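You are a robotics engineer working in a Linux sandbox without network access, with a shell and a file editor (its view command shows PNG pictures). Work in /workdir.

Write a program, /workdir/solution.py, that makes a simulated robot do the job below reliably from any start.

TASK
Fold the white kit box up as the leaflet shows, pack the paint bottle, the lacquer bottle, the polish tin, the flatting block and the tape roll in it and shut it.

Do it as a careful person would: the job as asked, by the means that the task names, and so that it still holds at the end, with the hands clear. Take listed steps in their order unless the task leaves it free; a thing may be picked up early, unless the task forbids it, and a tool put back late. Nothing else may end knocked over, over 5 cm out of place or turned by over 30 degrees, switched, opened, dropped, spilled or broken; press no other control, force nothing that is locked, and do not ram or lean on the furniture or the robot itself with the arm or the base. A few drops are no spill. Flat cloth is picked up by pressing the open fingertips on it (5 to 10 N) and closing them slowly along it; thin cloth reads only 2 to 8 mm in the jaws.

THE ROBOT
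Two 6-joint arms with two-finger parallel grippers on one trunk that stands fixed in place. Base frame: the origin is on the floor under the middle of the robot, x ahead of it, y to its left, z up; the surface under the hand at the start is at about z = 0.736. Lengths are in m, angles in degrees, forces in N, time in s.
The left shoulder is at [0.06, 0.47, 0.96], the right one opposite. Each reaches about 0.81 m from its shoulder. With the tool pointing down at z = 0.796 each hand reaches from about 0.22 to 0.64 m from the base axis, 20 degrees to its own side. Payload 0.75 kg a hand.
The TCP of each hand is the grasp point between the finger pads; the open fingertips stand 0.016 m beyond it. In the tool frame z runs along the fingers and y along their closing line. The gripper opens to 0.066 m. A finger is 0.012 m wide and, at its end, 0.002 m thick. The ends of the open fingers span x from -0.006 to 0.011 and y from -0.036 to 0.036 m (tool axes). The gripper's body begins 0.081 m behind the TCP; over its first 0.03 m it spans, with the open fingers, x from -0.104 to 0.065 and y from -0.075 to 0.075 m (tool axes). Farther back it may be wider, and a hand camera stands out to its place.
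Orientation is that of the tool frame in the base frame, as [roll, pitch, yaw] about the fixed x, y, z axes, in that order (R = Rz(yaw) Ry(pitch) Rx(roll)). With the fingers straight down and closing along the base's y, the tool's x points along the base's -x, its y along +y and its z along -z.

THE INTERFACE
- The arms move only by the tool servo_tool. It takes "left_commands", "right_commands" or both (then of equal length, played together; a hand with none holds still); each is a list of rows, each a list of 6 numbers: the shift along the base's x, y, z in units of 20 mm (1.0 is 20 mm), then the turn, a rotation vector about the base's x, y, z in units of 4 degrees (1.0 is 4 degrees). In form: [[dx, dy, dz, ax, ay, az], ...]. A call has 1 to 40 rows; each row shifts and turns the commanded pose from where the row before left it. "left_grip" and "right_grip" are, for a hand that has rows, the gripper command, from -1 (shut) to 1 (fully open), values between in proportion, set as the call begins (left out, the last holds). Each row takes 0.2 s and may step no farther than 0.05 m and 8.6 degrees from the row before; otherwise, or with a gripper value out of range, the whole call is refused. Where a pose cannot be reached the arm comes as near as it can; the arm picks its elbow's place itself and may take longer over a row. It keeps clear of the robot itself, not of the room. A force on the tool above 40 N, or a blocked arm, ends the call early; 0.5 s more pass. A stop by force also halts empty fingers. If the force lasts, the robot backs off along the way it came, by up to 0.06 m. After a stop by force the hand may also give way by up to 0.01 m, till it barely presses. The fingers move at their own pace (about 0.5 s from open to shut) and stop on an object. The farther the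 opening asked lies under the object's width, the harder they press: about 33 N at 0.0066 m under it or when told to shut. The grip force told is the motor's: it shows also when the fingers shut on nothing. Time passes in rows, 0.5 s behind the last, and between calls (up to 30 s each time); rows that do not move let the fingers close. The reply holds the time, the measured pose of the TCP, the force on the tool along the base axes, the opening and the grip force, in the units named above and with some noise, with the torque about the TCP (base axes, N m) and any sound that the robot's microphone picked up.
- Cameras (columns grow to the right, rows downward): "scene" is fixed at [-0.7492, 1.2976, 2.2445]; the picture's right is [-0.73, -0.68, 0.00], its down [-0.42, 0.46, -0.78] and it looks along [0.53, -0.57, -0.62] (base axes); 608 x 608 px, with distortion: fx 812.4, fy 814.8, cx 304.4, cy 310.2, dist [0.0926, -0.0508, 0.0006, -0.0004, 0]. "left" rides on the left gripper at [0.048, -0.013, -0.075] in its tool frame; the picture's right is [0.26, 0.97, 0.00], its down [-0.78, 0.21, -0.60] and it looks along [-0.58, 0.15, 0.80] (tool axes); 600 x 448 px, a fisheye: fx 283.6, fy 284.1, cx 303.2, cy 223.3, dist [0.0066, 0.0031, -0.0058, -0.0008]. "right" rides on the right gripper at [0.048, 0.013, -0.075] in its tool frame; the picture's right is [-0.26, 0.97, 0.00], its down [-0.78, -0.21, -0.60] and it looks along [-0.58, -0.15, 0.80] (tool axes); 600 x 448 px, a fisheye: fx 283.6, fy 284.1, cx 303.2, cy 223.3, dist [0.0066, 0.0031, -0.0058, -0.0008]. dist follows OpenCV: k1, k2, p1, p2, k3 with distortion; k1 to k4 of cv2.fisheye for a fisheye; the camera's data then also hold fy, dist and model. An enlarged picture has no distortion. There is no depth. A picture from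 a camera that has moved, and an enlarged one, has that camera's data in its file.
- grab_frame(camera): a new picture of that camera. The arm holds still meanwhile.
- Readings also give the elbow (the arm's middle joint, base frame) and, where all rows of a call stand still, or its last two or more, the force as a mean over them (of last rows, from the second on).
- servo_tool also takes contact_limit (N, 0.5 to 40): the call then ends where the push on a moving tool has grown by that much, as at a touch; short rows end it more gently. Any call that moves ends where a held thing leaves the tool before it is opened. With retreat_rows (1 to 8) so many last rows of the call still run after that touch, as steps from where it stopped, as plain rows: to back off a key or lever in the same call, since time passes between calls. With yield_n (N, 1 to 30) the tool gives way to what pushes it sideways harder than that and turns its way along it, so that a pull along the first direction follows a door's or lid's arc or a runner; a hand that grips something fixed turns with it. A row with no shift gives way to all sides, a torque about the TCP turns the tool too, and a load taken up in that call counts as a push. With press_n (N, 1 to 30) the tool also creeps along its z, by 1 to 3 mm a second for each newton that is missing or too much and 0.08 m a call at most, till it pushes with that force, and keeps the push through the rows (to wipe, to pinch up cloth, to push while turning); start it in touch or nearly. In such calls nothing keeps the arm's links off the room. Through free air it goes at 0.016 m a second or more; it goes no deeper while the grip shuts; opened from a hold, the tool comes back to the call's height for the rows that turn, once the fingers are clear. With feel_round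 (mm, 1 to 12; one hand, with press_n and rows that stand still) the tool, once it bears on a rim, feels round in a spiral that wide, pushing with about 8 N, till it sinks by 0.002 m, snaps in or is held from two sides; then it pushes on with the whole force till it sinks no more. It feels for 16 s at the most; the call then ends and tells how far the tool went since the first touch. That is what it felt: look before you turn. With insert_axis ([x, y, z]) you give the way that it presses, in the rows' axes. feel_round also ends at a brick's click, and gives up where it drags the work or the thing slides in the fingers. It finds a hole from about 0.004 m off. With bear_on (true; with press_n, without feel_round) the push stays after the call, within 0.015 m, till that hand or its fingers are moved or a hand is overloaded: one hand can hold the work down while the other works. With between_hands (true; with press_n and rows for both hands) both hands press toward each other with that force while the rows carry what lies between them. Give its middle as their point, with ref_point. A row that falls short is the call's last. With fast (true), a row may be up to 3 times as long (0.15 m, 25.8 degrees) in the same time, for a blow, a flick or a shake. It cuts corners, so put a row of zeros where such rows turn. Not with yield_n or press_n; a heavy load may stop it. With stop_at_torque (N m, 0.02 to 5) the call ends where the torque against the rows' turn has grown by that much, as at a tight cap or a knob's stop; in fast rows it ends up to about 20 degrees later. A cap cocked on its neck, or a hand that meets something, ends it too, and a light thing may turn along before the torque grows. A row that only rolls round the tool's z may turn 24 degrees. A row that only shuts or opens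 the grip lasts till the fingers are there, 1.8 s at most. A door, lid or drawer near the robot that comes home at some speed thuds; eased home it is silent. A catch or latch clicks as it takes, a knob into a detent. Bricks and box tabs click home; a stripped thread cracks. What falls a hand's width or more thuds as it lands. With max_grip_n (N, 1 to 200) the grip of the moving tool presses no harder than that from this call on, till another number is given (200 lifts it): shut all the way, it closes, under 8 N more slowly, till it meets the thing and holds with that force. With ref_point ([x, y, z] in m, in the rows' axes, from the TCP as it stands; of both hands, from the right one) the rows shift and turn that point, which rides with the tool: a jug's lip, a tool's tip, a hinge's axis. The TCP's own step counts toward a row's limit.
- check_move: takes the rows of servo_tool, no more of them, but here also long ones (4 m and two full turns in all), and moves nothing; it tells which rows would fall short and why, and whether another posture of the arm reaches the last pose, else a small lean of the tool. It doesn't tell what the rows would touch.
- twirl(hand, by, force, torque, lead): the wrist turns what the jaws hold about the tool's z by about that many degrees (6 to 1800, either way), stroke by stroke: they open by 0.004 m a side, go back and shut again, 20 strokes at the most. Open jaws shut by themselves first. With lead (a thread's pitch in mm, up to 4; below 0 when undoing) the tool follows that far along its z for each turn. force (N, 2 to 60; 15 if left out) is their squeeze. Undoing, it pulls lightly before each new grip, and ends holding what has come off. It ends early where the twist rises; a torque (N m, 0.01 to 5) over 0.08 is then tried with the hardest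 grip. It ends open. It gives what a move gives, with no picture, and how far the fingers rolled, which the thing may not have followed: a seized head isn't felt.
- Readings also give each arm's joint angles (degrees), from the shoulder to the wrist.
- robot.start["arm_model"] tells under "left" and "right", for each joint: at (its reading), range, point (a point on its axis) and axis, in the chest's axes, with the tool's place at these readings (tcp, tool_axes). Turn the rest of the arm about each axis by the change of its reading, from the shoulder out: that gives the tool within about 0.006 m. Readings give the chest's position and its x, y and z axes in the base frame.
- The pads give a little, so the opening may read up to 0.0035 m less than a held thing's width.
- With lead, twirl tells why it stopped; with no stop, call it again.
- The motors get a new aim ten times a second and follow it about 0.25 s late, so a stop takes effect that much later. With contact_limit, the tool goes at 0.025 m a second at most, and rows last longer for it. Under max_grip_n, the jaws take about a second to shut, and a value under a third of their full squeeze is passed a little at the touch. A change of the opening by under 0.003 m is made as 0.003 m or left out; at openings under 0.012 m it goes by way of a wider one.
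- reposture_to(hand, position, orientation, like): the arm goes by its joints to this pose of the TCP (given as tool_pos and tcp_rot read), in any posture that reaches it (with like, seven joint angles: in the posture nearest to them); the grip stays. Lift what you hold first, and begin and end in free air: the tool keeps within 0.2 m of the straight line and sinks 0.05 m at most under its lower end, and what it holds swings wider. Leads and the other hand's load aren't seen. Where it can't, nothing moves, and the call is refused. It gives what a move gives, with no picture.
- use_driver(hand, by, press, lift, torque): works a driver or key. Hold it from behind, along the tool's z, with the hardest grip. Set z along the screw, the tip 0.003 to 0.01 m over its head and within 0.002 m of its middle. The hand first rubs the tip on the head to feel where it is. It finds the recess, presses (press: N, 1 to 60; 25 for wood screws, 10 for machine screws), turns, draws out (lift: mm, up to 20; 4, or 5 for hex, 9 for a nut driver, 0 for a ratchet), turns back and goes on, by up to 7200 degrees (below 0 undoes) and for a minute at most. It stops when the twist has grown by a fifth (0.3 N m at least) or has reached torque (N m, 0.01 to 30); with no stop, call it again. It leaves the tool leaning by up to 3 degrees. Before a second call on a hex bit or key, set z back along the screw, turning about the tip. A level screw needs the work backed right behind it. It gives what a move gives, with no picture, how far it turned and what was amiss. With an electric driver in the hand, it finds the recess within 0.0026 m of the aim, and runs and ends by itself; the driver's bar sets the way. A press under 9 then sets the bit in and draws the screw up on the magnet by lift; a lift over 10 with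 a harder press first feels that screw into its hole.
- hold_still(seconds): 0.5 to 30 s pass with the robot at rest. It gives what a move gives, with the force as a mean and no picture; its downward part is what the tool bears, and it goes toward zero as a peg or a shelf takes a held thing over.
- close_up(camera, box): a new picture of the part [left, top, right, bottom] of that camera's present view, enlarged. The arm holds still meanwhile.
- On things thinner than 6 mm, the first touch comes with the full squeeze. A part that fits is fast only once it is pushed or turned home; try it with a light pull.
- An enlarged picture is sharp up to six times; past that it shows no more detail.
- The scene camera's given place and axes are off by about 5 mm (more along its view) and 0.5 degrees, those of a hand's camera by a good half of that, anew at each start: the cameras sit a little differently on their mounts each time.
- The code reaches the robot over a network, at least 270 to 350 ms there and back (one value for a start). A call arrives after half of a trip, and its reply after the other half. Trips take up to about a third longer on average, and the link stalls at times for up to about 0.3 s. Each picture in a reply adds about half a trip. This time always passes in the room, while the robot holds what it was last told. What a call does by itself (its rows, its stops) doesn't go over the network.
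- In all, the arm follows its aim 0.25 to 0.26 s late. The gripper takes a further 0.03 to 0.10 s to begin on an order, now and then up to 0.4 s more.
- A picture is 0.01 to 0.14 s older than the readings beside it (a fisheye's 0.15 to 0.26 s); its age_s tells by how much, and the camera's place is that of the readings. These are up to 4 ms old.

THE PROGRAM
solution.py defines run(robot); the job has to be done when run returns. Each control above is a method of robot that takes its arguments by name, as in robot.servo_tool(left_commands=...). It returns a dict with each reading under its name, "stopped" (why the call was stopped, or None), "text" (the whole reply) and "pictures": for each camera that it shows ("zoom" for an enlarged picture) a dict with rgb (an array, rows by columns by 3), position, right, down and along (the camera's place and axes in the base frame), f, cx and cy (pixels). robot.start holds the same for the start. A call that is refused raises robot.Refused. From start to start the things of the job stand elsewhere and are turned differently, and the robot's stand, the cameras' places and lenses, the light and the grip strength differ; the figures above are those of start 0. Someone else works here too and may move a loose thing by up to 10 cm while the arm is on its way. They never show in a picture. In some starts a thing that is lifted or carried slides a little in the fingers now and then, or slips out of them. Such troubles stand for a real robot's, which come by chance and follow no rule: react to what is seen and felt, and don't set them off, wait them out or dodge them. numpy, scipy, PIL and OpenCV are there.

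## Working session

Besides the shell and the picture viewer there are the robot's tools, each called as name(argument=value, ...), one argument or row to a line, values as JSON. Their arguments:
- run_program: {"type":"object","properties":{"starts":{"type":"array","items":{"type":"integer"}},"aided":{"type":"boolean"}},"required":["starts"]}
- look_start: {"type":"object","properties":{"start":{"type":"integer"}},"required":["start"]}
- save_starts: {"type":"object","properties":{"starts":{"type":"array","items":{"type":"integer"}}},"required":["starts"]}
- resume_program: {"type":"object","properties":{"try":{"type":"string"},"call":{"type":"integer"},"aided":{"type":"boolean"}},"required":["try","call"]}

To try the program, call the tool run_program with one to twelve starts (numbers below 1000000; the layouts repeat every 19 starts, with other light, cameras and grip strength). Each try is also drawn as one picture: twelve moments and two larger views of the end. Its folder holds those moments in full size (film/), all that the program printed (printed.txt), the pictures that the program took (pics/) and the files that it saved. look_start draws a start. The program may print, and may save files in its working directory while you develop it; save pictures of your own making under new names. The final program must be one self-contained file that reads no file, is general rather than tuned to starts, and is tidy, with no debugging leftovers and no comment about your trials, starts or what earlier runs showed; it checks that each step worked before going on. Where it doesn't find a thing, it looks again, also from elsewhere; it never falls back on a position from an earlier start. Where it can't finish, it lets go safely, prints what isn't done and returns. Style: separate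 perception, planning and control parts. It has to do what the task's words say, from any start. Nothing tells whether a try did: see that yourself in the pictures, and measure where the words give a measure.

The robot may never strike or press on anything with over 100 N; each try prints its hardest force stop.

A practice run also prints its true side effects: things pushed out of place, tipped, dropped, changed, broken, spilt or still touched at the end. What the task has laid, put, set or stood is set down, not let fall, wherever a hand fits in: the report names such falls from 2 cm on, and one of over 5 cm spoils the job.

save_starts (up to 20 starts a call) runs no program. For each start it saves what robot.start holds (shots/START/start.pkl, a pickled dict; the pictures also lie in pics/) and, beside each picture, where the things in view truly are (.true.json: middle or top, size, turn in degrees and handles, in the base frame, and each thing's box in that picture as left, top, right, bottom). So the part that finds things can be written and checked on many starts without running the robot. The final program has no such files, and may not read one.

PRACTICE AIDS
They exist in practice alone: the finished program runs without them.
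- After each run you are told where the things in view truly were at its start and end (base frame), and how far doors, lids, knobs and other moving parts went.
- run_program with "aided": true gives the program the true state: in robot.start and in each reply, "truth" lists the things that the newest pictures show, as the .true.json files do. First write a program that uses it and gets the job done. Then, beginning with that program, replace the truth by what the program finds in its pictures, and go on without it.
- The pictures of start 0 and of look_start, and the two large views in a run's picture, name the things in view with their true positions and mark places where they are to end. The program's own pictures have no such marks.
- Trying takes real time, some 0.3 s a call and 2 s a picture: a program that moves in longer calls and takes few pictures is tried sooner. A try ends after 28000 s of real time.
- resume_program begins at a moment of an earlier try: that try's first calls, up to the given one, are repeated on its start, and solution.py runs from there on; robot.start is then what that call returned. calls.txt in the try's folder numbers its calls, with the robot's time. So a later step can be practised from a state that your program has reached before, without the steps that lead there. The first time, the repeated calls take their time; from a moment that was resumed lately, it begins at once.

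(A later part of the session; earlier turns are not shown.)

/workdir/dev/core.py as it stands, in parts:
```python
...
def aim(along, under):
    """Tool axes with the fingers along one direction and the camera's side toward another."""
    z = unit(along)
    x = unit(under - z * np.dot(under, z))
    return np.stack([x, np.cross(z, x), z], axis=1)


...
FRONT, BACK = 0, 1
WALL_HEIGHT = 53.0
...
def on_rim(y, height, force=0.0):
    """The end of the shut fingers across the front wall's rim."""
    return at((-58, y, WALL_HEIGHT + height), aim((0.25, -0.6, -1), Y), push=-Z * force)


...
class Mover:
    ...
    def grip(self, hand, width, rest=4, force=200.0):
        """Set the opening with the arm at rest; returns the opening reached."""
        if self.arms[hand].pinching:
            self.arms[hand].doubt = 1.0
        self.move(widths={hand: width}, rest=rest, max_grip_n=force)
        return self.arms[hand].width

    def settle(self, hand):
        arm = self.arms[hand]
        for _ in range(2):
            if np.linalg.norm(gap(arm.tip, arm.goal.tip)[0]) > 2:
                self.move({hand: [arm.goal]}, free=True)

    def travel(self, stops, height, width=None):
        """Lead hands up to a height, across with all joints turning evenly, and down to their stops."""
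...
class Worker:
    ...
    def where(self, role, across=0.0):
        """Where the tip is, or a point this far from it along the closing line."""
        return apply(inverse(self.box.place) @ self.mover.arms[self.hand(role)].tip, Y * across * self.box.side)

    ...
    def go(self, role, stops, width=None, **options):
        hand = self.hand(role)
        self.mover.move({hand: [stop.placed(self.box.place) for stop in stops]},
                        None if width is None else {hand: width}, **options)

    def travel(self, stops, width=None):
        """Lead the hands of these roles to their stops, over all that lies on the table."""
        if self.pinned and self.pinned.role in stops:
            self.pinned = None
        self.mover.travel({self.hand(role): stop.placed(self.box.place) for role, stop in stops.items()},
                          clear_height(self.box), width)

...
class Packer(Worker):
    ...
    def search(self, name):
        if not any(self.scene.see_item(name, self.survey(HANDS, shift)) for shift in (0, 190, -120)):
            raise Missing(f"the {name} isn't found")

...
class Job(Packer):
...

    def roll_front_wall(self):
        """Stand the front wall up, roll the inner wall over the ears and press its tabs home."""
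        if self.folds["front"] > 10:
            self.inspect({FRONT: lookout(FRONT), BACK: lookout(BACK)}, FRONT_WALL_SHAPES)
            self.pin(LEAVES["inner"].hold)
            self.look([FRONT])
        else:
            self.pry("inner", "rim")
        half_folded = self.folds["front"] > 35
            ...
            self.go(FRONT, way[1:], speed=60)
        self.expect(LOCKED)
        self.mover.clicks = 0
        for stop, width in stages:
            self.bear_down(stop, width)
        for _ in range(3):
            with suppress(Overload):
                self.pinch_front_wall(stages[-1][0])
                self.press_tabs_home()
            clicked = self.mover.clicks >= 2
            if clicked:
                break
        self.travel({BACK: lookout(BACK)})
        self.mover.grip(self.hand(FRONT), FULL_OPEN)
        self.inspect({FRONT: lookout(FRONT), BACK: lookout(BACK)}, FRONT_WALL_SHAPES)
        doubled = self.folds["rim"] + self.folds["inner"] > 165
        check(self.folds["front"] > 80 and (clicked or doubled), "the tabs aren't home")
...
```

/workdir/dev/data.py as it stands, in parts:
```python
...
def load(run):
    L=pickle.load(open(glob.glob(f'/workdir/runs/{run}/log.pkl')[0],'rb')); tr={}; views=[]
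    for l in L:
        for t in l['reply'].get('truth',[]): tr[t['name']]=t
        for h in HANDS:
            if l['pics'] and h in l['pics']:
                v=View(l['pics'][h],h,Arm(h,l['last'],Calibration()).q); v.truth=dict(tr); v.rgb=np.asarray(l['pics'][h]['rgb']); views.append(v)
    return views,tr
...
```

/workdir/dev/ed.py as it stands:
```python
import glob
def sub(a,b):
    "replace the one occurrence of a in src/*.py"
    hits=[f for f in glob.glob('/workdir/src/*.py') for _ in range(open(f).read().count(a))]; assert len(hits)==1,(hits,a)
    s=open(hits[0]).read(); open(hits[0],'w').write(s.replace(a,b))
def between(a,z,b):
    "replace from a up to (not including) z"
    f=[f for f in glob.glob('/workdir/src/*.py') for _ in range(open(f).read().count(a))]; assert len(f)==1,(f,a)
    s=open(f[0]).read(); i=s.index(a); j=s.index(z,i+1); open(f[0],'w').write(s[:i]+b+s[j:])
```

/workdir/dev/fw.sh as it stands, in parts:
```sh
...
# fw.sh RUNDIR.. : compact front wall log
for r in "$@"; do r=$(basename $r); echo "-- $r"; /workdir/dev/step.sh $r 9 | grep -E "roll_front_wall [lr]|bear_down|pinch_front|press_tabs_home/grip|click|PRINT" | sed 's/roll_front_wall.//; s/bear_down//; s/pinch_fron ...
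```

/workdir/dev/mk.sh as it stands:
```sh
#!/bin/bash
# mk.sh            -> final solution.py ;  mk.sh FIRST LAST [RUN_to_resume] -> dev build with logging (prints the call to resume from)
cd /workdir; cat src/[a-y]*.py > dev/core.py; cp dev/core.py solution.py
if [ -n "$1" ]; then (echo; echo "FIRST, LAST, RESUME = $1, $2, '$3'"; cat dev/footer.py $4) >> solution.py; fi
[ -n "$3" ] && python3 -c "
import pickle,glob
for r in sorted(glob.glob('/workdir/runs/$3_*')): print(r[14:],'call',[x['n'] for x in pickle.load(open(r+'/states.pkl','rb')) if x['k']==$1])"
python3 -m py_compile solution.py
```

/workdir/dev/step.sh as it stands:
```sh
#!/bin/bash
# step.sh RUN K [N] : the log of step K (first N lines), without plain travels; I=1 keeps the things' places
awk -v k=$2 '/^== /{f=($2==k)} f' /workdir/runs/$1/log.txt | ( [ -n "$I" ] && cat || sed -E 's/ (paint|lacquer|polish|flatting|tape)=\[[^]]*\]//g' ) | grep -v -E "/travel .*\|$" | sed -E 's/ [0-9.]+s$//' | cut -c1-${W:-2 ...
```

View /tmp/packed.png

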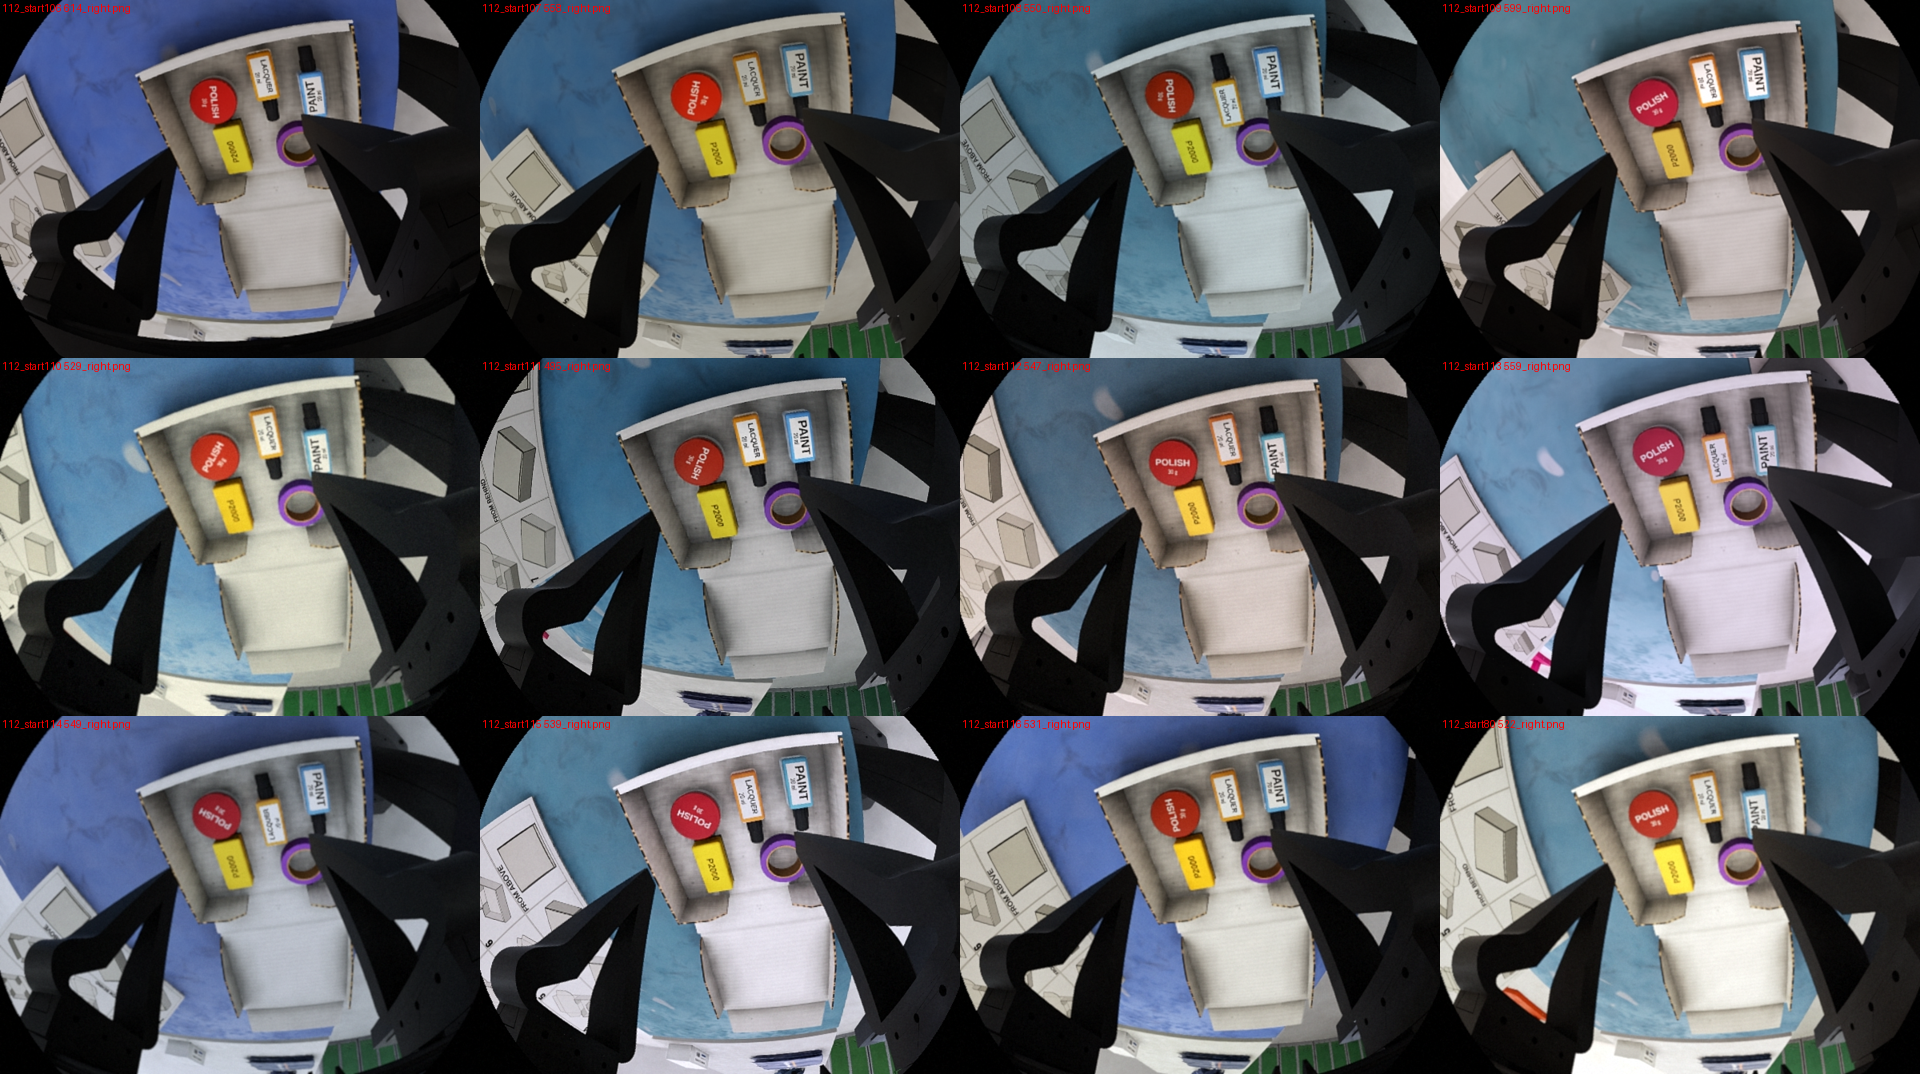

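View /tmp/shut.png

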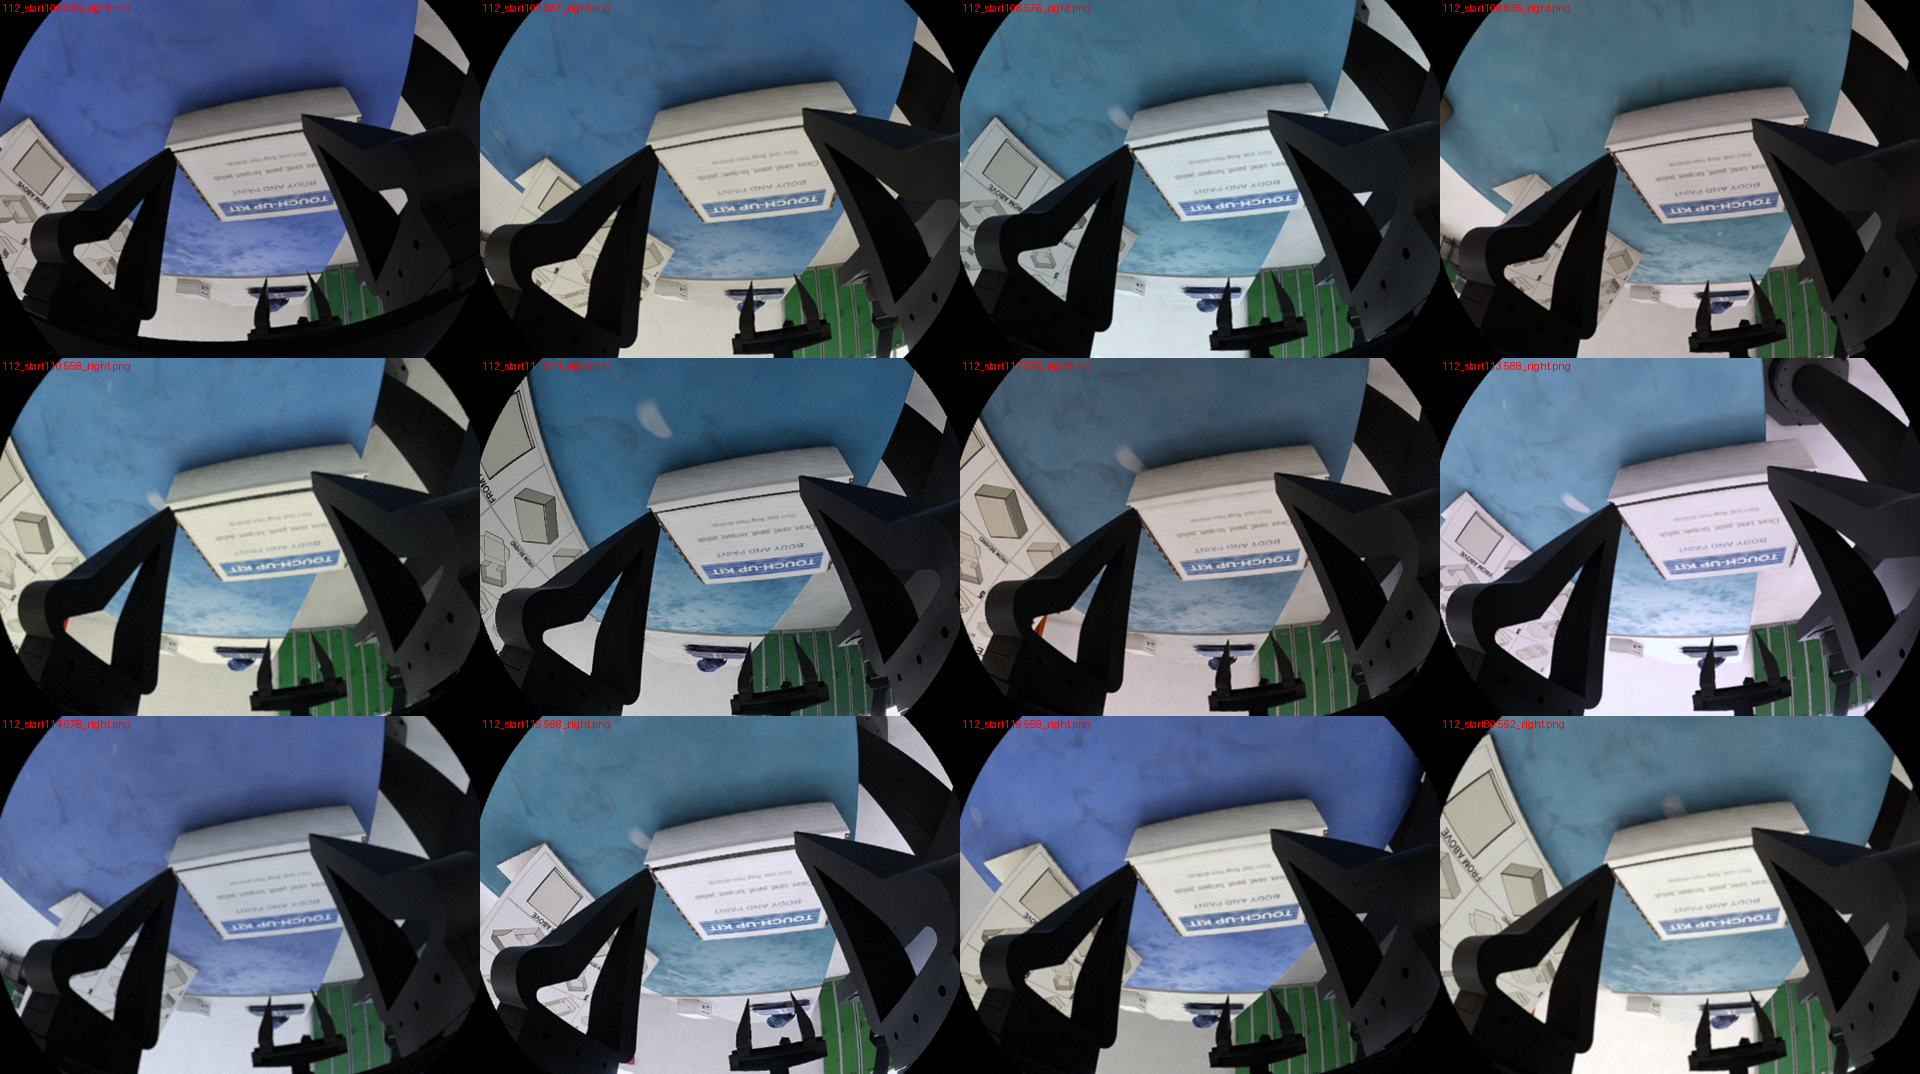

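```bash
cd /workdir && for r in 80 107 111 116 112 114 108; do echo "== $r"; dev/step.sh 112_start$r 9 300 | grep -E "press_tabs|click|^# .*limit" | sed 's/ s[+-]=[0-9]*//g; s/ fe[+-]=[0-9]*//g; s/press_tabs_home/P/; s/roll_front_wall/R/' | cut -c1-150; done
```

```text
== 80
239 P/settle l[-59 -84 62] e[-1 -1 -1] F[-2 4 -5] w0 r[56 -83 14] e[-2 -1 -3] F[-4 -4 1] w9 |
240 R/P l[-59 -83 54] e[-1 0 1] F[9 -19 25] w0 r[56 -83 14] e[-2 -1 -3] F[-4 -4 1] w9 | rim=79 inner=102
# 241 ['heard: click, click']
241 P/grip l[-59 -82 53] e[-1 1 0] F[8 -16 23] w0 r[56 -83 14] e[-2 -1 -3] F[-1 0 -1] w14 | rim=89 inner=90
242 P/grip l[-59 -82 53] e[-1 1 0] F[7 -14 23] w0 r[56 -82 14] e[-2 0 -3] F[-1 -1 0] w9 |
# 243 ['stopped in row 2 (left hand): the force on the tool passed its limit at 40 N (the readings are from after the stop); the command
243 R/P l[-59 -82 53] e[0 0 0] F[-6 13 0] w0 r[55 -82 14] e[0 0 0] F[-3 0 2] w9 |
== 107
243 P/settle l[-59 -83 64] e[-1 -1 1] F[10 -20 -5] w0 r[59 -81 21] e[1 1 4] F[-12 -9 7] w8 |
244 R/P l[-59 -82 56] e[-1 -1 3] F[8 -14 24] w0 r[59 -81 21] e[1 1 4] F[-10 -8 5] w8 |
245 P/grip l[-59 -81 54] e[-1 1 1] F[4 -9 26] w0 r[57 -83 16] e[-1 -1 -1] F[-10 -8 4] w12 | rim=70 inner=108
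246 P/grip l[-59 -81 54] e[-1 1 1] F[4 -8 25] w0 r[57 -84 16] e[-1 -2 -1] F[-11 -9 4] w8 | box=[415 -53 -3 0]
247 P/grip l[-59 -81 54] e[-1 1 1] F[4 -9 25] w0 r[57 -83 16] e[-1 -1 -1] F[-9 -8 3] w13 |
248 P/grip l[-59 -81 54] e[-1 1 1] F[4 -7 24] w0 r[58 -84 16] e[0 -2 -1] F[-9 -8 3] w8 |
249 P/grip l[-59 -81 54] e[-1 1 1] F[4 -8 25] w0 r[58 -83 17] e[0 -1 0] F[-13 -10 2] w18 |
250 P/grip l[-59 -81 54] e[-1 1 1] F[3 -6 24] w0 r[58 -83 17] e[0 -1 0] F[-10 -9 4] w8 |
251 P/grip l[-59 -81 54] e[-1 1 1] F[3 -7 25] w0 r[58 -83 17] e[0 -1 0] F[-9 -7 3] w18 |
252 P/grip l[-59 -81 54] e[-1 1 1] F[3 -6 24] w0 r[58 -83 17] e[0 -1 0] F[-9 -8 4] w8 |
255 P/settle l[-60 -85 59] e[-2 1 -4] F[-4 7 -1] w0 r[58 -83 17] e[0 -1 0] F[-9 -7 7] w8 |
256 P/settle l[-58 -86 63] e[0 -1 0] F[-2 3 -6] w0 r[58 -83 17] e[0 -1 0] F[-8 -7 6] w8 |
257 R/P l[-59 -86 57] e[-1 0 4] F[7 -12 24] w0 r[58 -83 17] e[0 -1 0] F[-6 -7 2] w8 |
# 258 ['heard: click, click']
258 P/grip l[-59 -85 56] e[-1 1 3] F[5 -9 24] w0 r[58 -83 17] e[0 -1 0] F[-6 -5 3] w13 | front=90 rim=83 inner=96
259 P/grip l[-59 -85 56] e[-1 1 3] F[4 -8 23] w0 r[58 -83 17] e[0 -1 0] F[-9 -7 4] w8 |
# 260 ['stopped in row 2 (left hand): the force on the tool passed its limit at 40 N (the readings are from after the stop); the command
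260 R/P l[-57 -84 56] e[0 0 0] F[-4 7 -1] w0 r[58 -83 17] e[0 0 0] F[0 0 4] w8 | rim=84
== 111
207 P/travel l[3 60 86] e[5 -5 12] F[-2 1 -8] w0 r[62 -82 27] e[4 0 10] F[-8 -9 12] w8 | rim=58 inner=121
208 P/travel l[-60 -79 57] e[-2 3 -6] F[-6 13 2] w0 r[62 -82 27] e[4 0 10] F[-8 -7 12] w8 |
209 P/settle l[-58 -83 63] e[0 -1 0] F[-2 3 -6] w0 r[62 -82 27] e[4 0 10] F[-8 -8 11] w8 |
210 R/P l[-59 -83 56] e[-1 -1 3] F[11 -21 28] w0 r[62 -82 27] e[4 0 10] F[-7 -7 10] w8 |
211 P/grip l[-59 -82 55] e[-1 0 2] F[10 -18 26] w0 r[60 -80 22] e[2 2 5] F[-4 -4 6] w14 | rim=74 inner=96
212 P/grip l[-59 -82 55] e[-1 0 2] F[9 -16 27] w0 r[61 -80 22] e[3 2 5] F[-10 -9 4] w13 | rim=72 inner=100
213 P/grip l[-59 -82 55] e[-1 0 2] F[9 -17 26] w0 r[60 -80 20] e[2 2 3] F[-8 -6 4] w14 |
214 P/grip l[-59 -82 55] e[-1 0 2] F[8 -15 26] w0 r[60 -82 20] e[2 0 3] F[-1 -2 7] w8 | inner=108
# 215 ['heard: click, click']
215 P/grip l[-59 -81 54] e[-1 1 1] F[6 -12 24] w0 r[59 -81 19] e[1 1 2] F[-3 -3 4] w18 | rim=82 inner=98
216 P/grip l[-59 -81 54] e[-1 1 1] F[6 -11 25] w0 r[59 -81 19] e[1 1 2] F[-7 -6 4] w8 |
# 217 ['stopped in row 2 (left hand): the force on the tool passed its limit at 40 N (the readings are from after the stop); the command
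217 R/P l[-57 -80 54] e[0 0 0] F[-8 14 0] w0 r[59 -81 19] e[0 0 0] F[9 8 4] w8 |
== 116
220 P/travel l[7 60 85] e[7 -5 11] F[0 0 -8] w0 r[59 -82 20] e[1 0 3] F[0 0 10] w8 |
221 P/travel l[-61 -80 57] e[-3 2 -6] F[-3 9 3] w0 r[59 -82 20] e[1 0 3] F[-1 1 8] w8 |
222 P/settle l[-59 -84 63] e[-1 -1 0] F[-9 17 3] w0 r[59 -82 20] e[1 0 3] F[1 0 9] w8 |
223 R/P l[-58 -84 56] e[0 -1 3] F[10 -20 26] w0 r[59 -82 20] e[1 0 3] F[1 2 5] w8 | rim=59 inner=120
224 P/grip l[-59 -83 55] e[-1 0 2] F[8 -17 25] w0 r[57 -82 17] e[-1 0 0] F[-7 -4 4] w13 | rim=70 inner=104
225 P/grip l[-59 -82 55] e[-1 0 2] F[7 -15 25] w0 r[57 -83 17] e[-1 -1 0] F[-4 -3 4] w8 | rim=72 inner=109
# 226 ['heard: click, click']
226 P/grip l[-58 -82 54] e[0 1 1] F[6 -13 23] w0 r[57 -83 17] e[-1 -1 0] F[-4 -3 0] w13 | rim=80 inner=99
227 P/grip l[-58 -82 54] e[0 1 1] F[5 -12 24] w0 r[57 -83 17] e[-1 -1 0] F[-1 0 0] w8 |
# 228 ['stopped in row 2 (left hand): the force on the tool passed its limit at 40 N (the readings are from after the stop); the command
228 R/P l[-57 -80 54] e[0 0 0] F[-4 7 0] w0 r[57 -83 17] e[0 0 0] F[0 0 4] w8 |
== 112
235 P/travel l[7 58 87] e[8 -7 14] F[0 0 -8] w0 r[59 -81 20] e[1 1 3] F[-7 -6 8] w8 |
237 P/settle l[-58 -81 61] e[0 1 -2] F[-5 11 4] w0 r[59 -81 20] e[1 1 3] F[-8 -6 7] w8 |
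238 P/settle l[-59 -81 60] e[-1 0 -3] F[9 -20 -5] w0 r[59 -81 20] e[1 1 3] F[-7 -5 7] w8 |
239 R/P l[-59 -79 53] e[-1 3 0] F[11 -20 22] w0 r[59 -81 20] e[1 1 3] F[-5 -4 4] w8 | rim=60
240 P/grip l[-59 -78 52] e[-1 3 -1] F[10 -17 22] w0 r[58 -81 18] e[0 1 1] F[-8 -6 3] w13 | rim=69 inner=107
241 P/grip l[-59 -77 51] e[-1 4 -2] F[8 -14 22] w0 r[58 -82 18] e[0 0 1] F[-10 -8 4] w8 | rim=71 inner=109
# 242 ['heard: click, click']
242 P/grip l[-59 -77 50] e[-1 5 -3] F[7 -11 20] w0 r[57 -82 16] e[-1 0 -1] F[-12 -9 2] w13 | rim=81 inner=98
243 P/grip l[-59 -76 49] e[-1 5 -4] F[6 -7 20] w0 r[56 -82 16] e[-2 0 -1] F[-11 -8 2] w8 | box=[427 -55 -3 0]
244 R/P l[-65 -57 5] e[-7 24 -48] F[7 -5 8] w0 r[54 -80 16] e[-4 2 -1] F[-8 -3 5] w8 | box=[423 -53 -2 0]
245 P/grip l[-66 -56 3] e[-8 25 -50] F[5 -3 8] w0 r[57 -80 16] e[-1 2 -1] F[3 4 3] w18 | box=[421 -53 -2 0]
246 P/grip l[-66 -56 3] e[-8 25 -50] F[5 -3 8] w0 r[57 -80 15] e[-1 2 -2] F[7 6 4] w8 |
247 P/grip l[-66 -56 3] e[-8 25 -50] F[5 -2 8] w0 r[57 -81 16] e[-1 1 -1] F[-4 -3 2] w18 | rim=79 inner=100
== 114
220 P/settle l[-58 -81 63] e[0 0 0] F[7 -13 -5] w0 r[53 -81 13] e[-5 1 -4] F[-7 -4 12] w8 |
221 R/P l[-59 -81 55] e[-1 1 2] F[11 -18 22] w0 r[53 -81 13] e[-5 1 -4] F[-5 -3 8] w8 |
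222 P/grip l[-59 -79 53] e[-1 2 0] F[9 -14 21] w0 r[53 -81 13] e[-5 1 -4] F[1 1 0] w14 | rim=71 inner=103
223 P/grip l[-59 -79 53] e[-1 3 0] F[9 -14 23] w0 r[53 -82 13] e[-5 0 -4] F[0 1 0] w8 | inner=109
# 224 ['heard: click, click']
224 P/grip l[-59 -78 52] e[-1 4 -1] F[9 -14 22] w0 r[53 -82 13] e[-5 0 -4] F[-6 -5 0] w13 | rim=81 inner=98
225 P/grip l[-59 -78 52] e[-1 4 -1] F[8 -12 23] w0 r[53 -82 13] e[-5 0 -4] F[-7 -6 0] w8 |
226 R/P l[-59 -78 52] e[-1 4 -1] F[3 -1 29] w0 r[53 -82 13] e[-5 0 -4] F[-8 -7 1] w8 |
227 P/grip l[-59 -78 52] e[-1 4 -1] F[2 -1 27] w0 r[53 -82 13] e[-5 0 -4] F[2 1 -1] w18 |
228 P/grip l[-59 -78 51] e[-1 4 -2] F[2 -1 27] w0 r[53 -82 13] e[-5 0 -4] F[1 1 0] w8 | rim=83
229 P/grip l[-59 -78 51] e[-1 4 -2] F[2 -2 26] w0 r[53 -82 13] e[-5 0 -4] F[2 1 0] w18 | inner=96
== 108
261 P/settle l[-58 -84 67] e[0 -2 4] F[7 -14 -5] w0 r[58 -82 20] e[0 0 3] F[-13 -10 7] w8 |
262 P/settle l[-58 -83 63] e[0 -1 0] F[4 -6 1] w0 r[58 -82 20] e[0 0 3] F[-13 -10 6] w8 |
263 R/P l[-59 -82 55] e[-1 1 2] F[10 -20 26] w0 r[58 -82 20] e[0 0 3] F[-11 -9 7] w8 |
264 P/grip l[-59 -81 54] e[-1 1 1] F[9 -16 24] w0 r[57 -82 18] e[-1 0 1] F[-8 -6 5] w13 | rim=70 inner=103
265 P/grip l[-59 -80 54] e[-1 2 1] F[8 -13 25] w0 r[58 -83 19] e[0 -1 2] F[-7 -5 5] w8 | inner=108
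# 266 ['heard: click, click']
266 P/grip l[-59 -79 53] e[-1 3 0] F[6 -11 23] w0 r[59 -82 18] e[1 0 1] F[-1 0 4] w13 | rim=82 inner=97
267 P/grip l[-59 -79 52] e[-1 3 -1] F[7 -12 23] w0 r[59 -82 18] e[1 0 1] F[-7 -5 4] w8 |
268 R/P l[-59 -80 52] e[-1 3 -1] F[11 -19 32] w0 r[59 -82 18] e[1 0 1] F[-7 -6 3] w8 |
269 P/grip l[-59 -79 51] e[-1 3 -2] F[11 -19 30] w0 r[58 -83 17] e[0 -1 0] F[-9 -6 3] w18 | rim=90 inner=90
270 P/grip l[-59 -79 51] e[-1 3 -2] F[11 -19 29] w0 r[58 -83 17] e[0 -1 0] F[-9 -6 3] w8 |
271 P/grip l[-59 -79 51] e[-1 3 -2] F[11 -18 29] w0 r[58 -83 16] e[0 -1 -1] F[-9 -7 3] w18 | rim=92 inner=88
```

```bash
cd /workdir && sed -n 135,214p src/d_control.py; python3 - <<'E'
import pickle
import glob
print(glob.glob('runs/112_start116/*'))
E
sed -n 222,230p runs/112_start116/calls.txt | cut -c1-600
```

```text
            self.stopped(str(refusal))
        self.take(reply)
        short = re.search(r"\(row (\d+):.*?short by ([\d.]+) m", reply["text"])
        if short and float(short[2]) > 0.012:
            self.stopped("a pose is out of reach")
        return int(short[1]) if short else 40

    def leg(self, stops, speed):
        starts = {hand: self.arms[hand].goal for hand in stops}
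        count = steps_for([gap(starts[hand].tip, stop.tip) for hand, stop in stops.items()], speed * 0.2, 6.5)
        rows = []
        for share in np.arange(1, count + 1) / count:
            rows += self.rows_to({hand: self.arms[hand].command_for(blend(starts[hand].tip, stop.tip, share),
                                                                    starts[hand].push * (1 - share) + stop.push * share)
                                  for hand, stop in stops.items()})
        for hand, stop in stops.items():
            self.arms[hand].goal = stop
        return rows

    def rows_to(self, commands):
        to_tcp = inverse(TIP)
        gaps = {hand: gap(self.arms[hand].command @ to_tcp, command @ to_tcp) for hand, command in commands.items()}
        count = steps_for(gaps.values(), 49, 8.5)
        for hand, command in commands.items():
            self.arms[hand].command = command
        return [{hand: (np.r_[shift / 20, np.degrees(spin) / 4] / count).tolist()
                 for hand, (shift, spin) in gaps.items()}] * count

    def take(self, reply):
        self.clicks += reply["text"].count("click")
        for arm in self.arms.values():
            arm.read(reply)
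        if reply["stopped"]:
            self.stopped(reply["stopped"])

    def stopped(self, reason):
        for arm in self.arms.values():
            arm.restart()
        raise (Slip if "left the tool" in reason else Overload if "force" in reason else Trouble)(reason)

    def wait(self, seconds):
        self.take(self.robot.hold_still(seconds=seconds))

    def grip(self, hand, width, rest=4, force=200.0):
        """Set the opening with the arm at rest; returns the opening reached."""
        if self.arms[hand].pinching:
            self.arms[hand].doubt = 1.0
        self.move(widths={hand: width}, rest=rest, max_grip_n=force)
        return self.arms[hand].width

    def settle(self, hand):
        arm = self.arms[hand]
        for _ in range(2):
            if np.linalg.norm(gap(arm.tip, arm.goal.tip)[0]) > 2:
                self.move({hand: [arm.goal]}, free=True)

    def travel(self, stops, height, width=None):
        """Lead hands up to a height, across with all joints turning evenly, and down to their stops."""
        def raised(tip):
            return pose(Z * max(height - tip[2, 3], 0)) @ tip

        low = [hand for hand in stops if self.arms[hand].goal.tip[2, 3] < height - 3]
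        if low:
            self.move({hand: [Stop(self.arms[hand].tip), Stop(raised(self.arms[hand].tip))] for hand in low}, free=True)
        ways = {}
        for hand, stop in stops.items():
            a, b = joints_for(hand, self.arms[hand].goal.tip), joints_for(hand, raised(stop.tip))
            between = np.linspace(a, b, int(np.degrees(np.abs(b - a).max()) / 25) + 2)[1:-1]
            ways[hand] = [Stop(raised(forward(hand, q))) for q in between] + [Stop(raised(stop.tip)), stop]
        self.move(ways, {hand: width for hand in stops if width is not None}, speed=160, free=True)

    def view(self, hand):
        view = View(self.robot.grab_frame(camera=hand)["pictures"][hand], hand, self.arms[hand].q)
        view.place = self.arms[hand].calibration.camera(view)
        return view


def steps_for(gaps, length, degrees):
    return int(max(max(np.linalg.norm(shift) / length, np.degrees(np.linalg.norm(spin)) / degrees)
                   for shift, spin in gaps)) + 1
['runs/112_start116/log.txt', 'runs/112_start116/film', 'runs/112_start116/calls.txt', 'runs/112_start116/solution.py', 'runs/112_start116/printed.txt', 'runs/112_start116/pics', 'runs/112_start116/looks.pkl', 'runs/112_start116/log.pkl', 'runs/112_start116/film.png', 'runs/112_start116/states.pkl']
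222 528.2 s servo_tool
223 530.1 s servo_tool
224 532.0 s servo_tool
225 533.9 s servo_tool
226 536.1 s servo_tool
227 538.0 s servo_tool
228 539.5 s servo_tool
229 541.2 s servo_tool
230 544.2 s servo_tool
```

```bash
cd /workdir && cat > dev/lv.py <<'E'
import sys,glob,re,subprocess
for run in sys.argv[1:]:
  for r in sorted(glob.glob(f'/workdir/runs/{run}_*')):
    t=subprocess.run(['dev/step.sh',r.split('/')[-1],'9','400'],capture_output=True,text=True).stdout.splitlines()
    k=[i for i,l in enumerate(t) if 'click' in l]
    if not k: continue
    rim=None; out=[]
    for i,l in enumerate(t):
        m=re.search(r'\|.* rim=(\d+)',l)
        if m: rim=m[1]
        if i>k[-1] and l.startswith('#') and 'limit' in l: out.append('STOP')
        if i>k[-1] and ('press_tabs' in l or 'level' in l):
            hs=re.findall(r'[lr]\[(-?\d+) (-?\d+) (-?\d+)\] e\[[^]]*\] F\[([^]]*)\] w(\d+)',l)
            b=[h for h in hs if int(h[0])<0]
            if b: b=b[0]; out.append(f"{'g' if '/grip' in l else 'P'}({b[1]} {b[2]})F[{b[3]}]r{rim}")
    print(r.split('/')[-1][:3],r.split('start')[-1],' '.join(out),'-> rim',rim)
E
python3 dev/lv.py 106 112
```

```text
106 100 g(-86 54)F[5 -10 24]r91 g(-86 54)F[5 -10 23]r91 P(-86 54)F[2 -5 28]r91 g(-85 54)F[3 -5 28]r93 g(-85 54)F[3 -6 27]r93 g(-85 54)F[3 -5 28]r93 -> rim 93
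106 101 g(-79 54)F[4 -9 22]r80 g(-79 54)F[4 -8 22]r80 P(-79 54)F[11 -22 31]r80 g(-79 53)F[11 -21 29]r90 g(-79 53)F[11 -23 29]r90 g(-79 52)F[11 -22 29]r93 -> rim 93
106 102 g(-82 54)F[10 17 23]r81 g(-82 54)F[9 15 23]r81 P(-82 54)F[9 16 28]r81 g(-82 53)F[8 16 27]r86 g(-81 53)F[7 13 26]r88 g(-81 53)F[7 13 26]r88 -> rim 88
106 103 g(-85 54)F[8 15 24]r90 g(-85 54)F[7 14 24]r90 P(-85 54)F[9 20 31]r90 g(-85 54)F[9 20 30]r94 g(-85 54)F[9 18 30]r94 g(-85 54)F[9 18 31]r94 -> rim 94
106 104 g(-79 52)F[1 0 22]r80 g(-79 52)F[1 0 23]r80 P(-79 52)F[4 -6 29]r80 g(-78 52)F[3 -3 26]r86 g(-78 51)F[3 -4 25]r86 g(-78 51)F[3 -4 26]r88 -> rim 88
106 105 g(-84 53)F[3 -7 21]r88 g(-83 53)F[1 -2 21]r90 P(-83 53)F[10 -21 31]r90 g(-83 52)F[11 -21 30]r94 g(-83 52)F[10 -19 30]r94 g(-83 52)F[10 -19 30]r94 -> rim 94
106 75 g(-85 54)F[3 -10 27]r85 g(-85 54)F[3 -10 27]r88 P(-84 54)F[0 -4 31]r88 g(-84 54)F[0 -5 29]r91 g(-84 53)F[-1 -4 29]r91 g(-84 53)F[-1 -4 29]r93 -> rim 93
106 96 g(-81 54)F[2 -6 21]r80 g(-81 53)F[2 -6 20]r80 P(-81 53)F[9 -21 30]r80 g(-80 52)F[10 -20 28]r89 g(-80 52)F[11 -22 28]r89 g(-80 51)F[11 -21 27]r92 -> rim 92
106 97 g(-80 54)F[3 -5 23]r80 g(-80 54)F[3 -4 23]r80 P(-80 54)F[7 -12 29]r80 g(-79 53)F[7 -13 27]r86 g(-78 52)F[4 -7 27]r88 g(-78 52)F[4 -7 27]r88 -> rim 88
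106 98 g(-79 52)F[4 -6 22]r81 g(-79 52)F[3 -5 21]r81 P(-79 52)F[3 -4 31]r81 g(-78 51)F[3 -4 27]r87 g(-78 51)F[3 -5 26]r88 g(-78 51)F[3 -5 26]r88 -> rim 88
106 99 g(-82 54)F[6 -12 24]r80 g(-81 54)F[5 -11 23]r80 P(-82 54)F[1 -1 31]r80 g(-81 53)F[1 -1 28]r83 g(-81 53)F[1 -1 29]r85 g(-81 53)F[1 -1 28]r88 -> rim 88
112 106 g(-79 52)F[2 -1 22]r82 g(-79 52)F[2 -1 22]r82 P(-79 51)F[11 -19 32]r82 g(-78 51)F[11 -17 30]r90 g(-78 51)F[10 -17 29]r90 g(-78 50)F[10 -16 30]r92 -> rim 92
112 107 g(-85 56)F[5 -9 24]r83 g(-85 56)F[4 -8 23]r83 STOP P(-84 56)F[-4 7 -1]r84 -> rim 84
112 108 g(-79 53)F[6 -11 23]r82 g(-79 52)F[7 -12 23]r82 P(-80 52)F[11 -19 32]r82 g(-79 51)F[11 -19 30]r90 g(-79 51)F[11 -19 29]r90 g(-79 51)F[11 -18 29]r92 -> rim 92
112 109 g(-80 53)F[7 -12 23]r82 g(-80 52)F[5 -10 23]r82 P(-79 52)F[5 -10 30]r82 g(-79 51)F[5 -8 28]r90 g(-79 51)F[4 -9 27]r90 g(-79 51)F[4 -7 28]r90 -> rim 90
112 110 g(-80 54)F[8 -15 22]r86 g(-79 53)F[5 -10 20]r86 P(-79 53)F[10 -18 27]r86 g(-79 53)F[9 -17 26]r90 g(-79 53)F[9 -16 26]r90 g(-78 52)F[8 -15 27]r92 -> rim 92
112 111 g(-81 54)F[6 -12 24]r82 g(-81 54)F[6 -11 25]r82 STOP P(-80 54)F[-8 14 0]r82 -> rim 82
112 112 g(-77 50)F[7 -11 20]r81 g(-76 49)F[6 -7 20]r81 P(-57 5)F[7 -5 8]r81 g(-56 3)F[5 -3 8]r81 g(-56 3)F[5 -3 8]r81 g(-56 3)F[5 -2 8]r79 -> rim 79
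112 113 g(-82 54)F[1 -1 25]r84 g(-82 54)F[-2 4 23]r87 P(-82 54)F[9 -18 32]r87 g(-82 53)F[7 -15 32]r91 g(-82 53)F[2 -7 29]r91 g(-82 53)F[2 -6 29]r91 -> rim 91
112 114 g(-78 52)F[9 -14 22]r81 g(-78 52)F[8 -12 23]r81 P(-78 52)F[3 -1 29]r81 g(-78 52)F[2 -1 27]r81 g(-78 51)F[2 -1 27]r83 g(-78 51)F[2 -2 26]r83 -> rim 83
112 115 P(-86 61)F[2 -5 -5]r81 P(-84 62)F[10 -19 -5]r81 P(-83 54)F[4 -12 23]r81 g(-82 53)F[6 -14 23]r92 g(-82 52)F[8 -16 23]r94 P(-82 52)F[12 -28 27]r94 g(-82 52)F[12 -25 27]r94 g(-82 52)F[12 -25 27]r94 g(-81 52)F[11 -24 28]r94 -> rim 94
112 116 g(-82 54)F[6 -13 23]r80 g(-82 54)F[5 -12 24]r80 STOP P(-80 54)F[-4 7 0]r80 -> rim 80
112 80 g(-82 53)F[8 -16 23]r89 g(-82 53)F[7 -14 23]r89 STOP P(-82 53)F[-6 13 0]r89 -> rim 89
```

```bash
cd /workdir; python3 - <<'E'
import pickle,numpy as np
np.set_printoptions(precision=2,suppress=True,linewidth=200)
for r,n in (('112_start108',268),('112_start114',226),('112_start116',228),('112_start111',217)):
    log=pickle.load(open(f'runs/{r}/log.pkl','rb'))
    for k in (n-1,n,n+1):
        e=log[k]; kw=e['kw']; rp=e['reply']
        print(r,k,e['call'],{a:(np.array(b).sum(0)*[20,20,20,4,4,4],len(b)) if 'commands' in a else b for a,b in kw.items()},rp.get('left_joint angles'),rp.get('left_ft_force'))
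E
```

```text
112_start108 267 servo_tool {'right_commands': (array([0., 0., 0., 0., 0., 0.]), 4), 'max_grip_n': 200.0, 'right_grip': -1.0} [61.3, 52.6, 0.0, 60.5, 11.1, 34.9, -41.1] [7.3, -12.0, 23.3]
112_start108 268 servo_tool {'left_commands': (array([ -3.39,   6.32, -13.84,   1.55,   0.75,  -0.12]), 2)} [61.3, 52.6, 0.0, 60.5, 11.3, 34.7, -41.3] [10.9, -19.4, 32.0]
112_start108 269 servo_tool {'right_commands': (array([0., 0., 0., 0., 0., 0.]), 4), 'max_grip_n': 200.0, 'right_grip': -0.4545454545454546} [61.3, 52.6, 0.0, 60.7, 11.3, 34.6, -41.3] [11.7, -19.3, 28.4]
112_start114 225 servo_tool {'right_commands': (array([0., 0., 0., 0., 0., 0.]), 4), 'max_grip_n': 200.0, 'right_grip': -1.0} [63.5, 53.1, 0.0, 61.8, 5.2, 32.8, -38.5] [7.9, -12.9, 22.7]
112_start114 226 servo_tool {'left_commands': (array([ -3.3 ,   6.64, -13.7 ,   1.56,   0.77,  -0.02]), 2)} [63.5, 53.1, 0.0, 61.9, 5.2, 32.7, -38.5] [2.6, -0.8, 29.2]
112_start114 227 servo_tool {'right_commands': (array([0., 0., 0., 0., 0., 0.]), 4), 'max_grip_n': 200.0, 'right_grip': -0.4545454545454546} [63.5, 53.1, 0.0, 61.9, 5.2, 32.7, -38.5] [2.7, -2.0, 25.8]
112_start116 227 servo_tool {'right_commands': (array([0., 0., 0., 0., 0., 0.]), 4), 'max_grip_n': 200.0, 'right_grip': -1.0} [63.9, 52.9, 0.0, 59.4, 5.9, 34.3, -35.0] [5.9, -11.2, 23.4]
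112_start116 228 servo_tool {'left_commands': (array([ -3.18,   6.43, -13.99,   1.57,   0.77,  -0.01]), 2)} [63.7, 52.7, 0.0, 59.7, 5.8, 34.1, -34.9] [-4.4, 7.0, -0.4]
112_start116 229 servo_tool {'left_commands': (array([ 5.53, -8.65, 58.2 , -3.54, -1.7 ,  0.17]), 4)} [63.8, 50.7, 0.0, 57.5, 5.6, 36.5, -34.7] [0.6, -0.1, -6.6]
112_start111 216 servo_tool {'right_commands': (array([0., 0., 0., 0., 0., 0.]), 4), 'max_grip_n': 200.0, 'right_grip': -1.0} [61.5, 57.3, 0.0, 50.2, 6.4, 41.3, -31.2] [7.1, -11.2, 24.9]
112_start111 217 servo_tool {'left_commands': (array([ -3.38,   6.26, -14.46,   1.57,   0.83,  -0.02]), 2)} [61.2, 57.2, 0.0, 50.3, 6.8, 41.5, -31.7] [-7.7, 13.8, -0.4]
112_start111 218 servo_tool {'left_commands': (array([ 4.74, -8.63, 60.1 , -3.49, -1.86,  0.05]), 4)} [61.3, 54.8, 0.0, 48.9, 6.4, 42.9, -31.2] [-1.1, 2.0, -7.5]
```

```bash
cd /workdir && PYTHONPATH=dev python3 - <<'E'
from ed import sub
sub('''        """Bear on the rim and work the pinch till both tabs have clicked; then press the rim level."""
        hand = self.hand(FRONT)
        for shift in (-0.5, -2.5, 1.5, -0.5):
            y = self.where(FRONT)[1] + shift
            self.travel({BACK: on_rim(y, 10)})
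            self.mover.settle(self.hand(BACK))
            self.go(BACK, [on_rim(y, 0), on_rim(y, 0, 20)], speed=30)
            for width in (13, 13, 18, 18):
                self.mover.grip(hand, width)
                self.mover.grip(hand, 0)
                if self.where(BACK)[2] < WALL_HEIGHT - 7:
                    break
                if self.mover.clicks >= 2:
                    self.go(BACK, [on_rim(y, 0, 26)], speed=30)
                    for eased in (18, 0, 18):
                        self.mover.grip(hand, eased)
                    return
''','''        """Set the back hand on the rim, farther in or out, till it has pressed the tabs home without sliding off."""
        for shift in (-0.5, -2.5, 1.5, -0.5):
            y = self.where(FRONT)[1] + shift
            self.travel({BACK: on_rim(y, 10)})
            self.mover.settle(self.hand(BACK))
            with suppress(Overload):
                if self.work_rim(y):
                    return

    def work_rim(self, y):
        """Bear on the rim and work the pinch till both tabs have clicked; then press the rim level."""
        def bears_through(*widths):
            for width in widths:
                self.mover.grip(self.hand(FRONT), width)
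            return self.where(BACK)[2] > WALL_HEIGHT - 7

        self.go(BACK, [on_rim(y, 0), on_rim(y, 0, 20)], speed=30)
        for eased in (13, 13, 18, 18):
            if not bears_through(eased, 0):
                break
            if self.mover.clicks >= 2:
                self.go(BACK, [on_rim(y, 0, 26)], speed=30)
                return bears_through(18, 0, 18)
        return False
''')
sub("aim((0.25, -0.6, -1), Y), push=-Z * force)","aim((0.25, -0.6, -1), Y), push=-(Z + 0.12 * Y) * force)")
E
dev/mk.sh 9 9 112
```

```text
112_start106 call [220]
112_start107 call [198]
112_start108 call [216]
112_start109 call [221]
112_start110 call [197]
112_start111 call [166]
112_start112 call [189]
112_start113 call [218]
112_start114 call [179]
112_start115 call [175]
112_start116 call [175]
112_start80 call [187]
```

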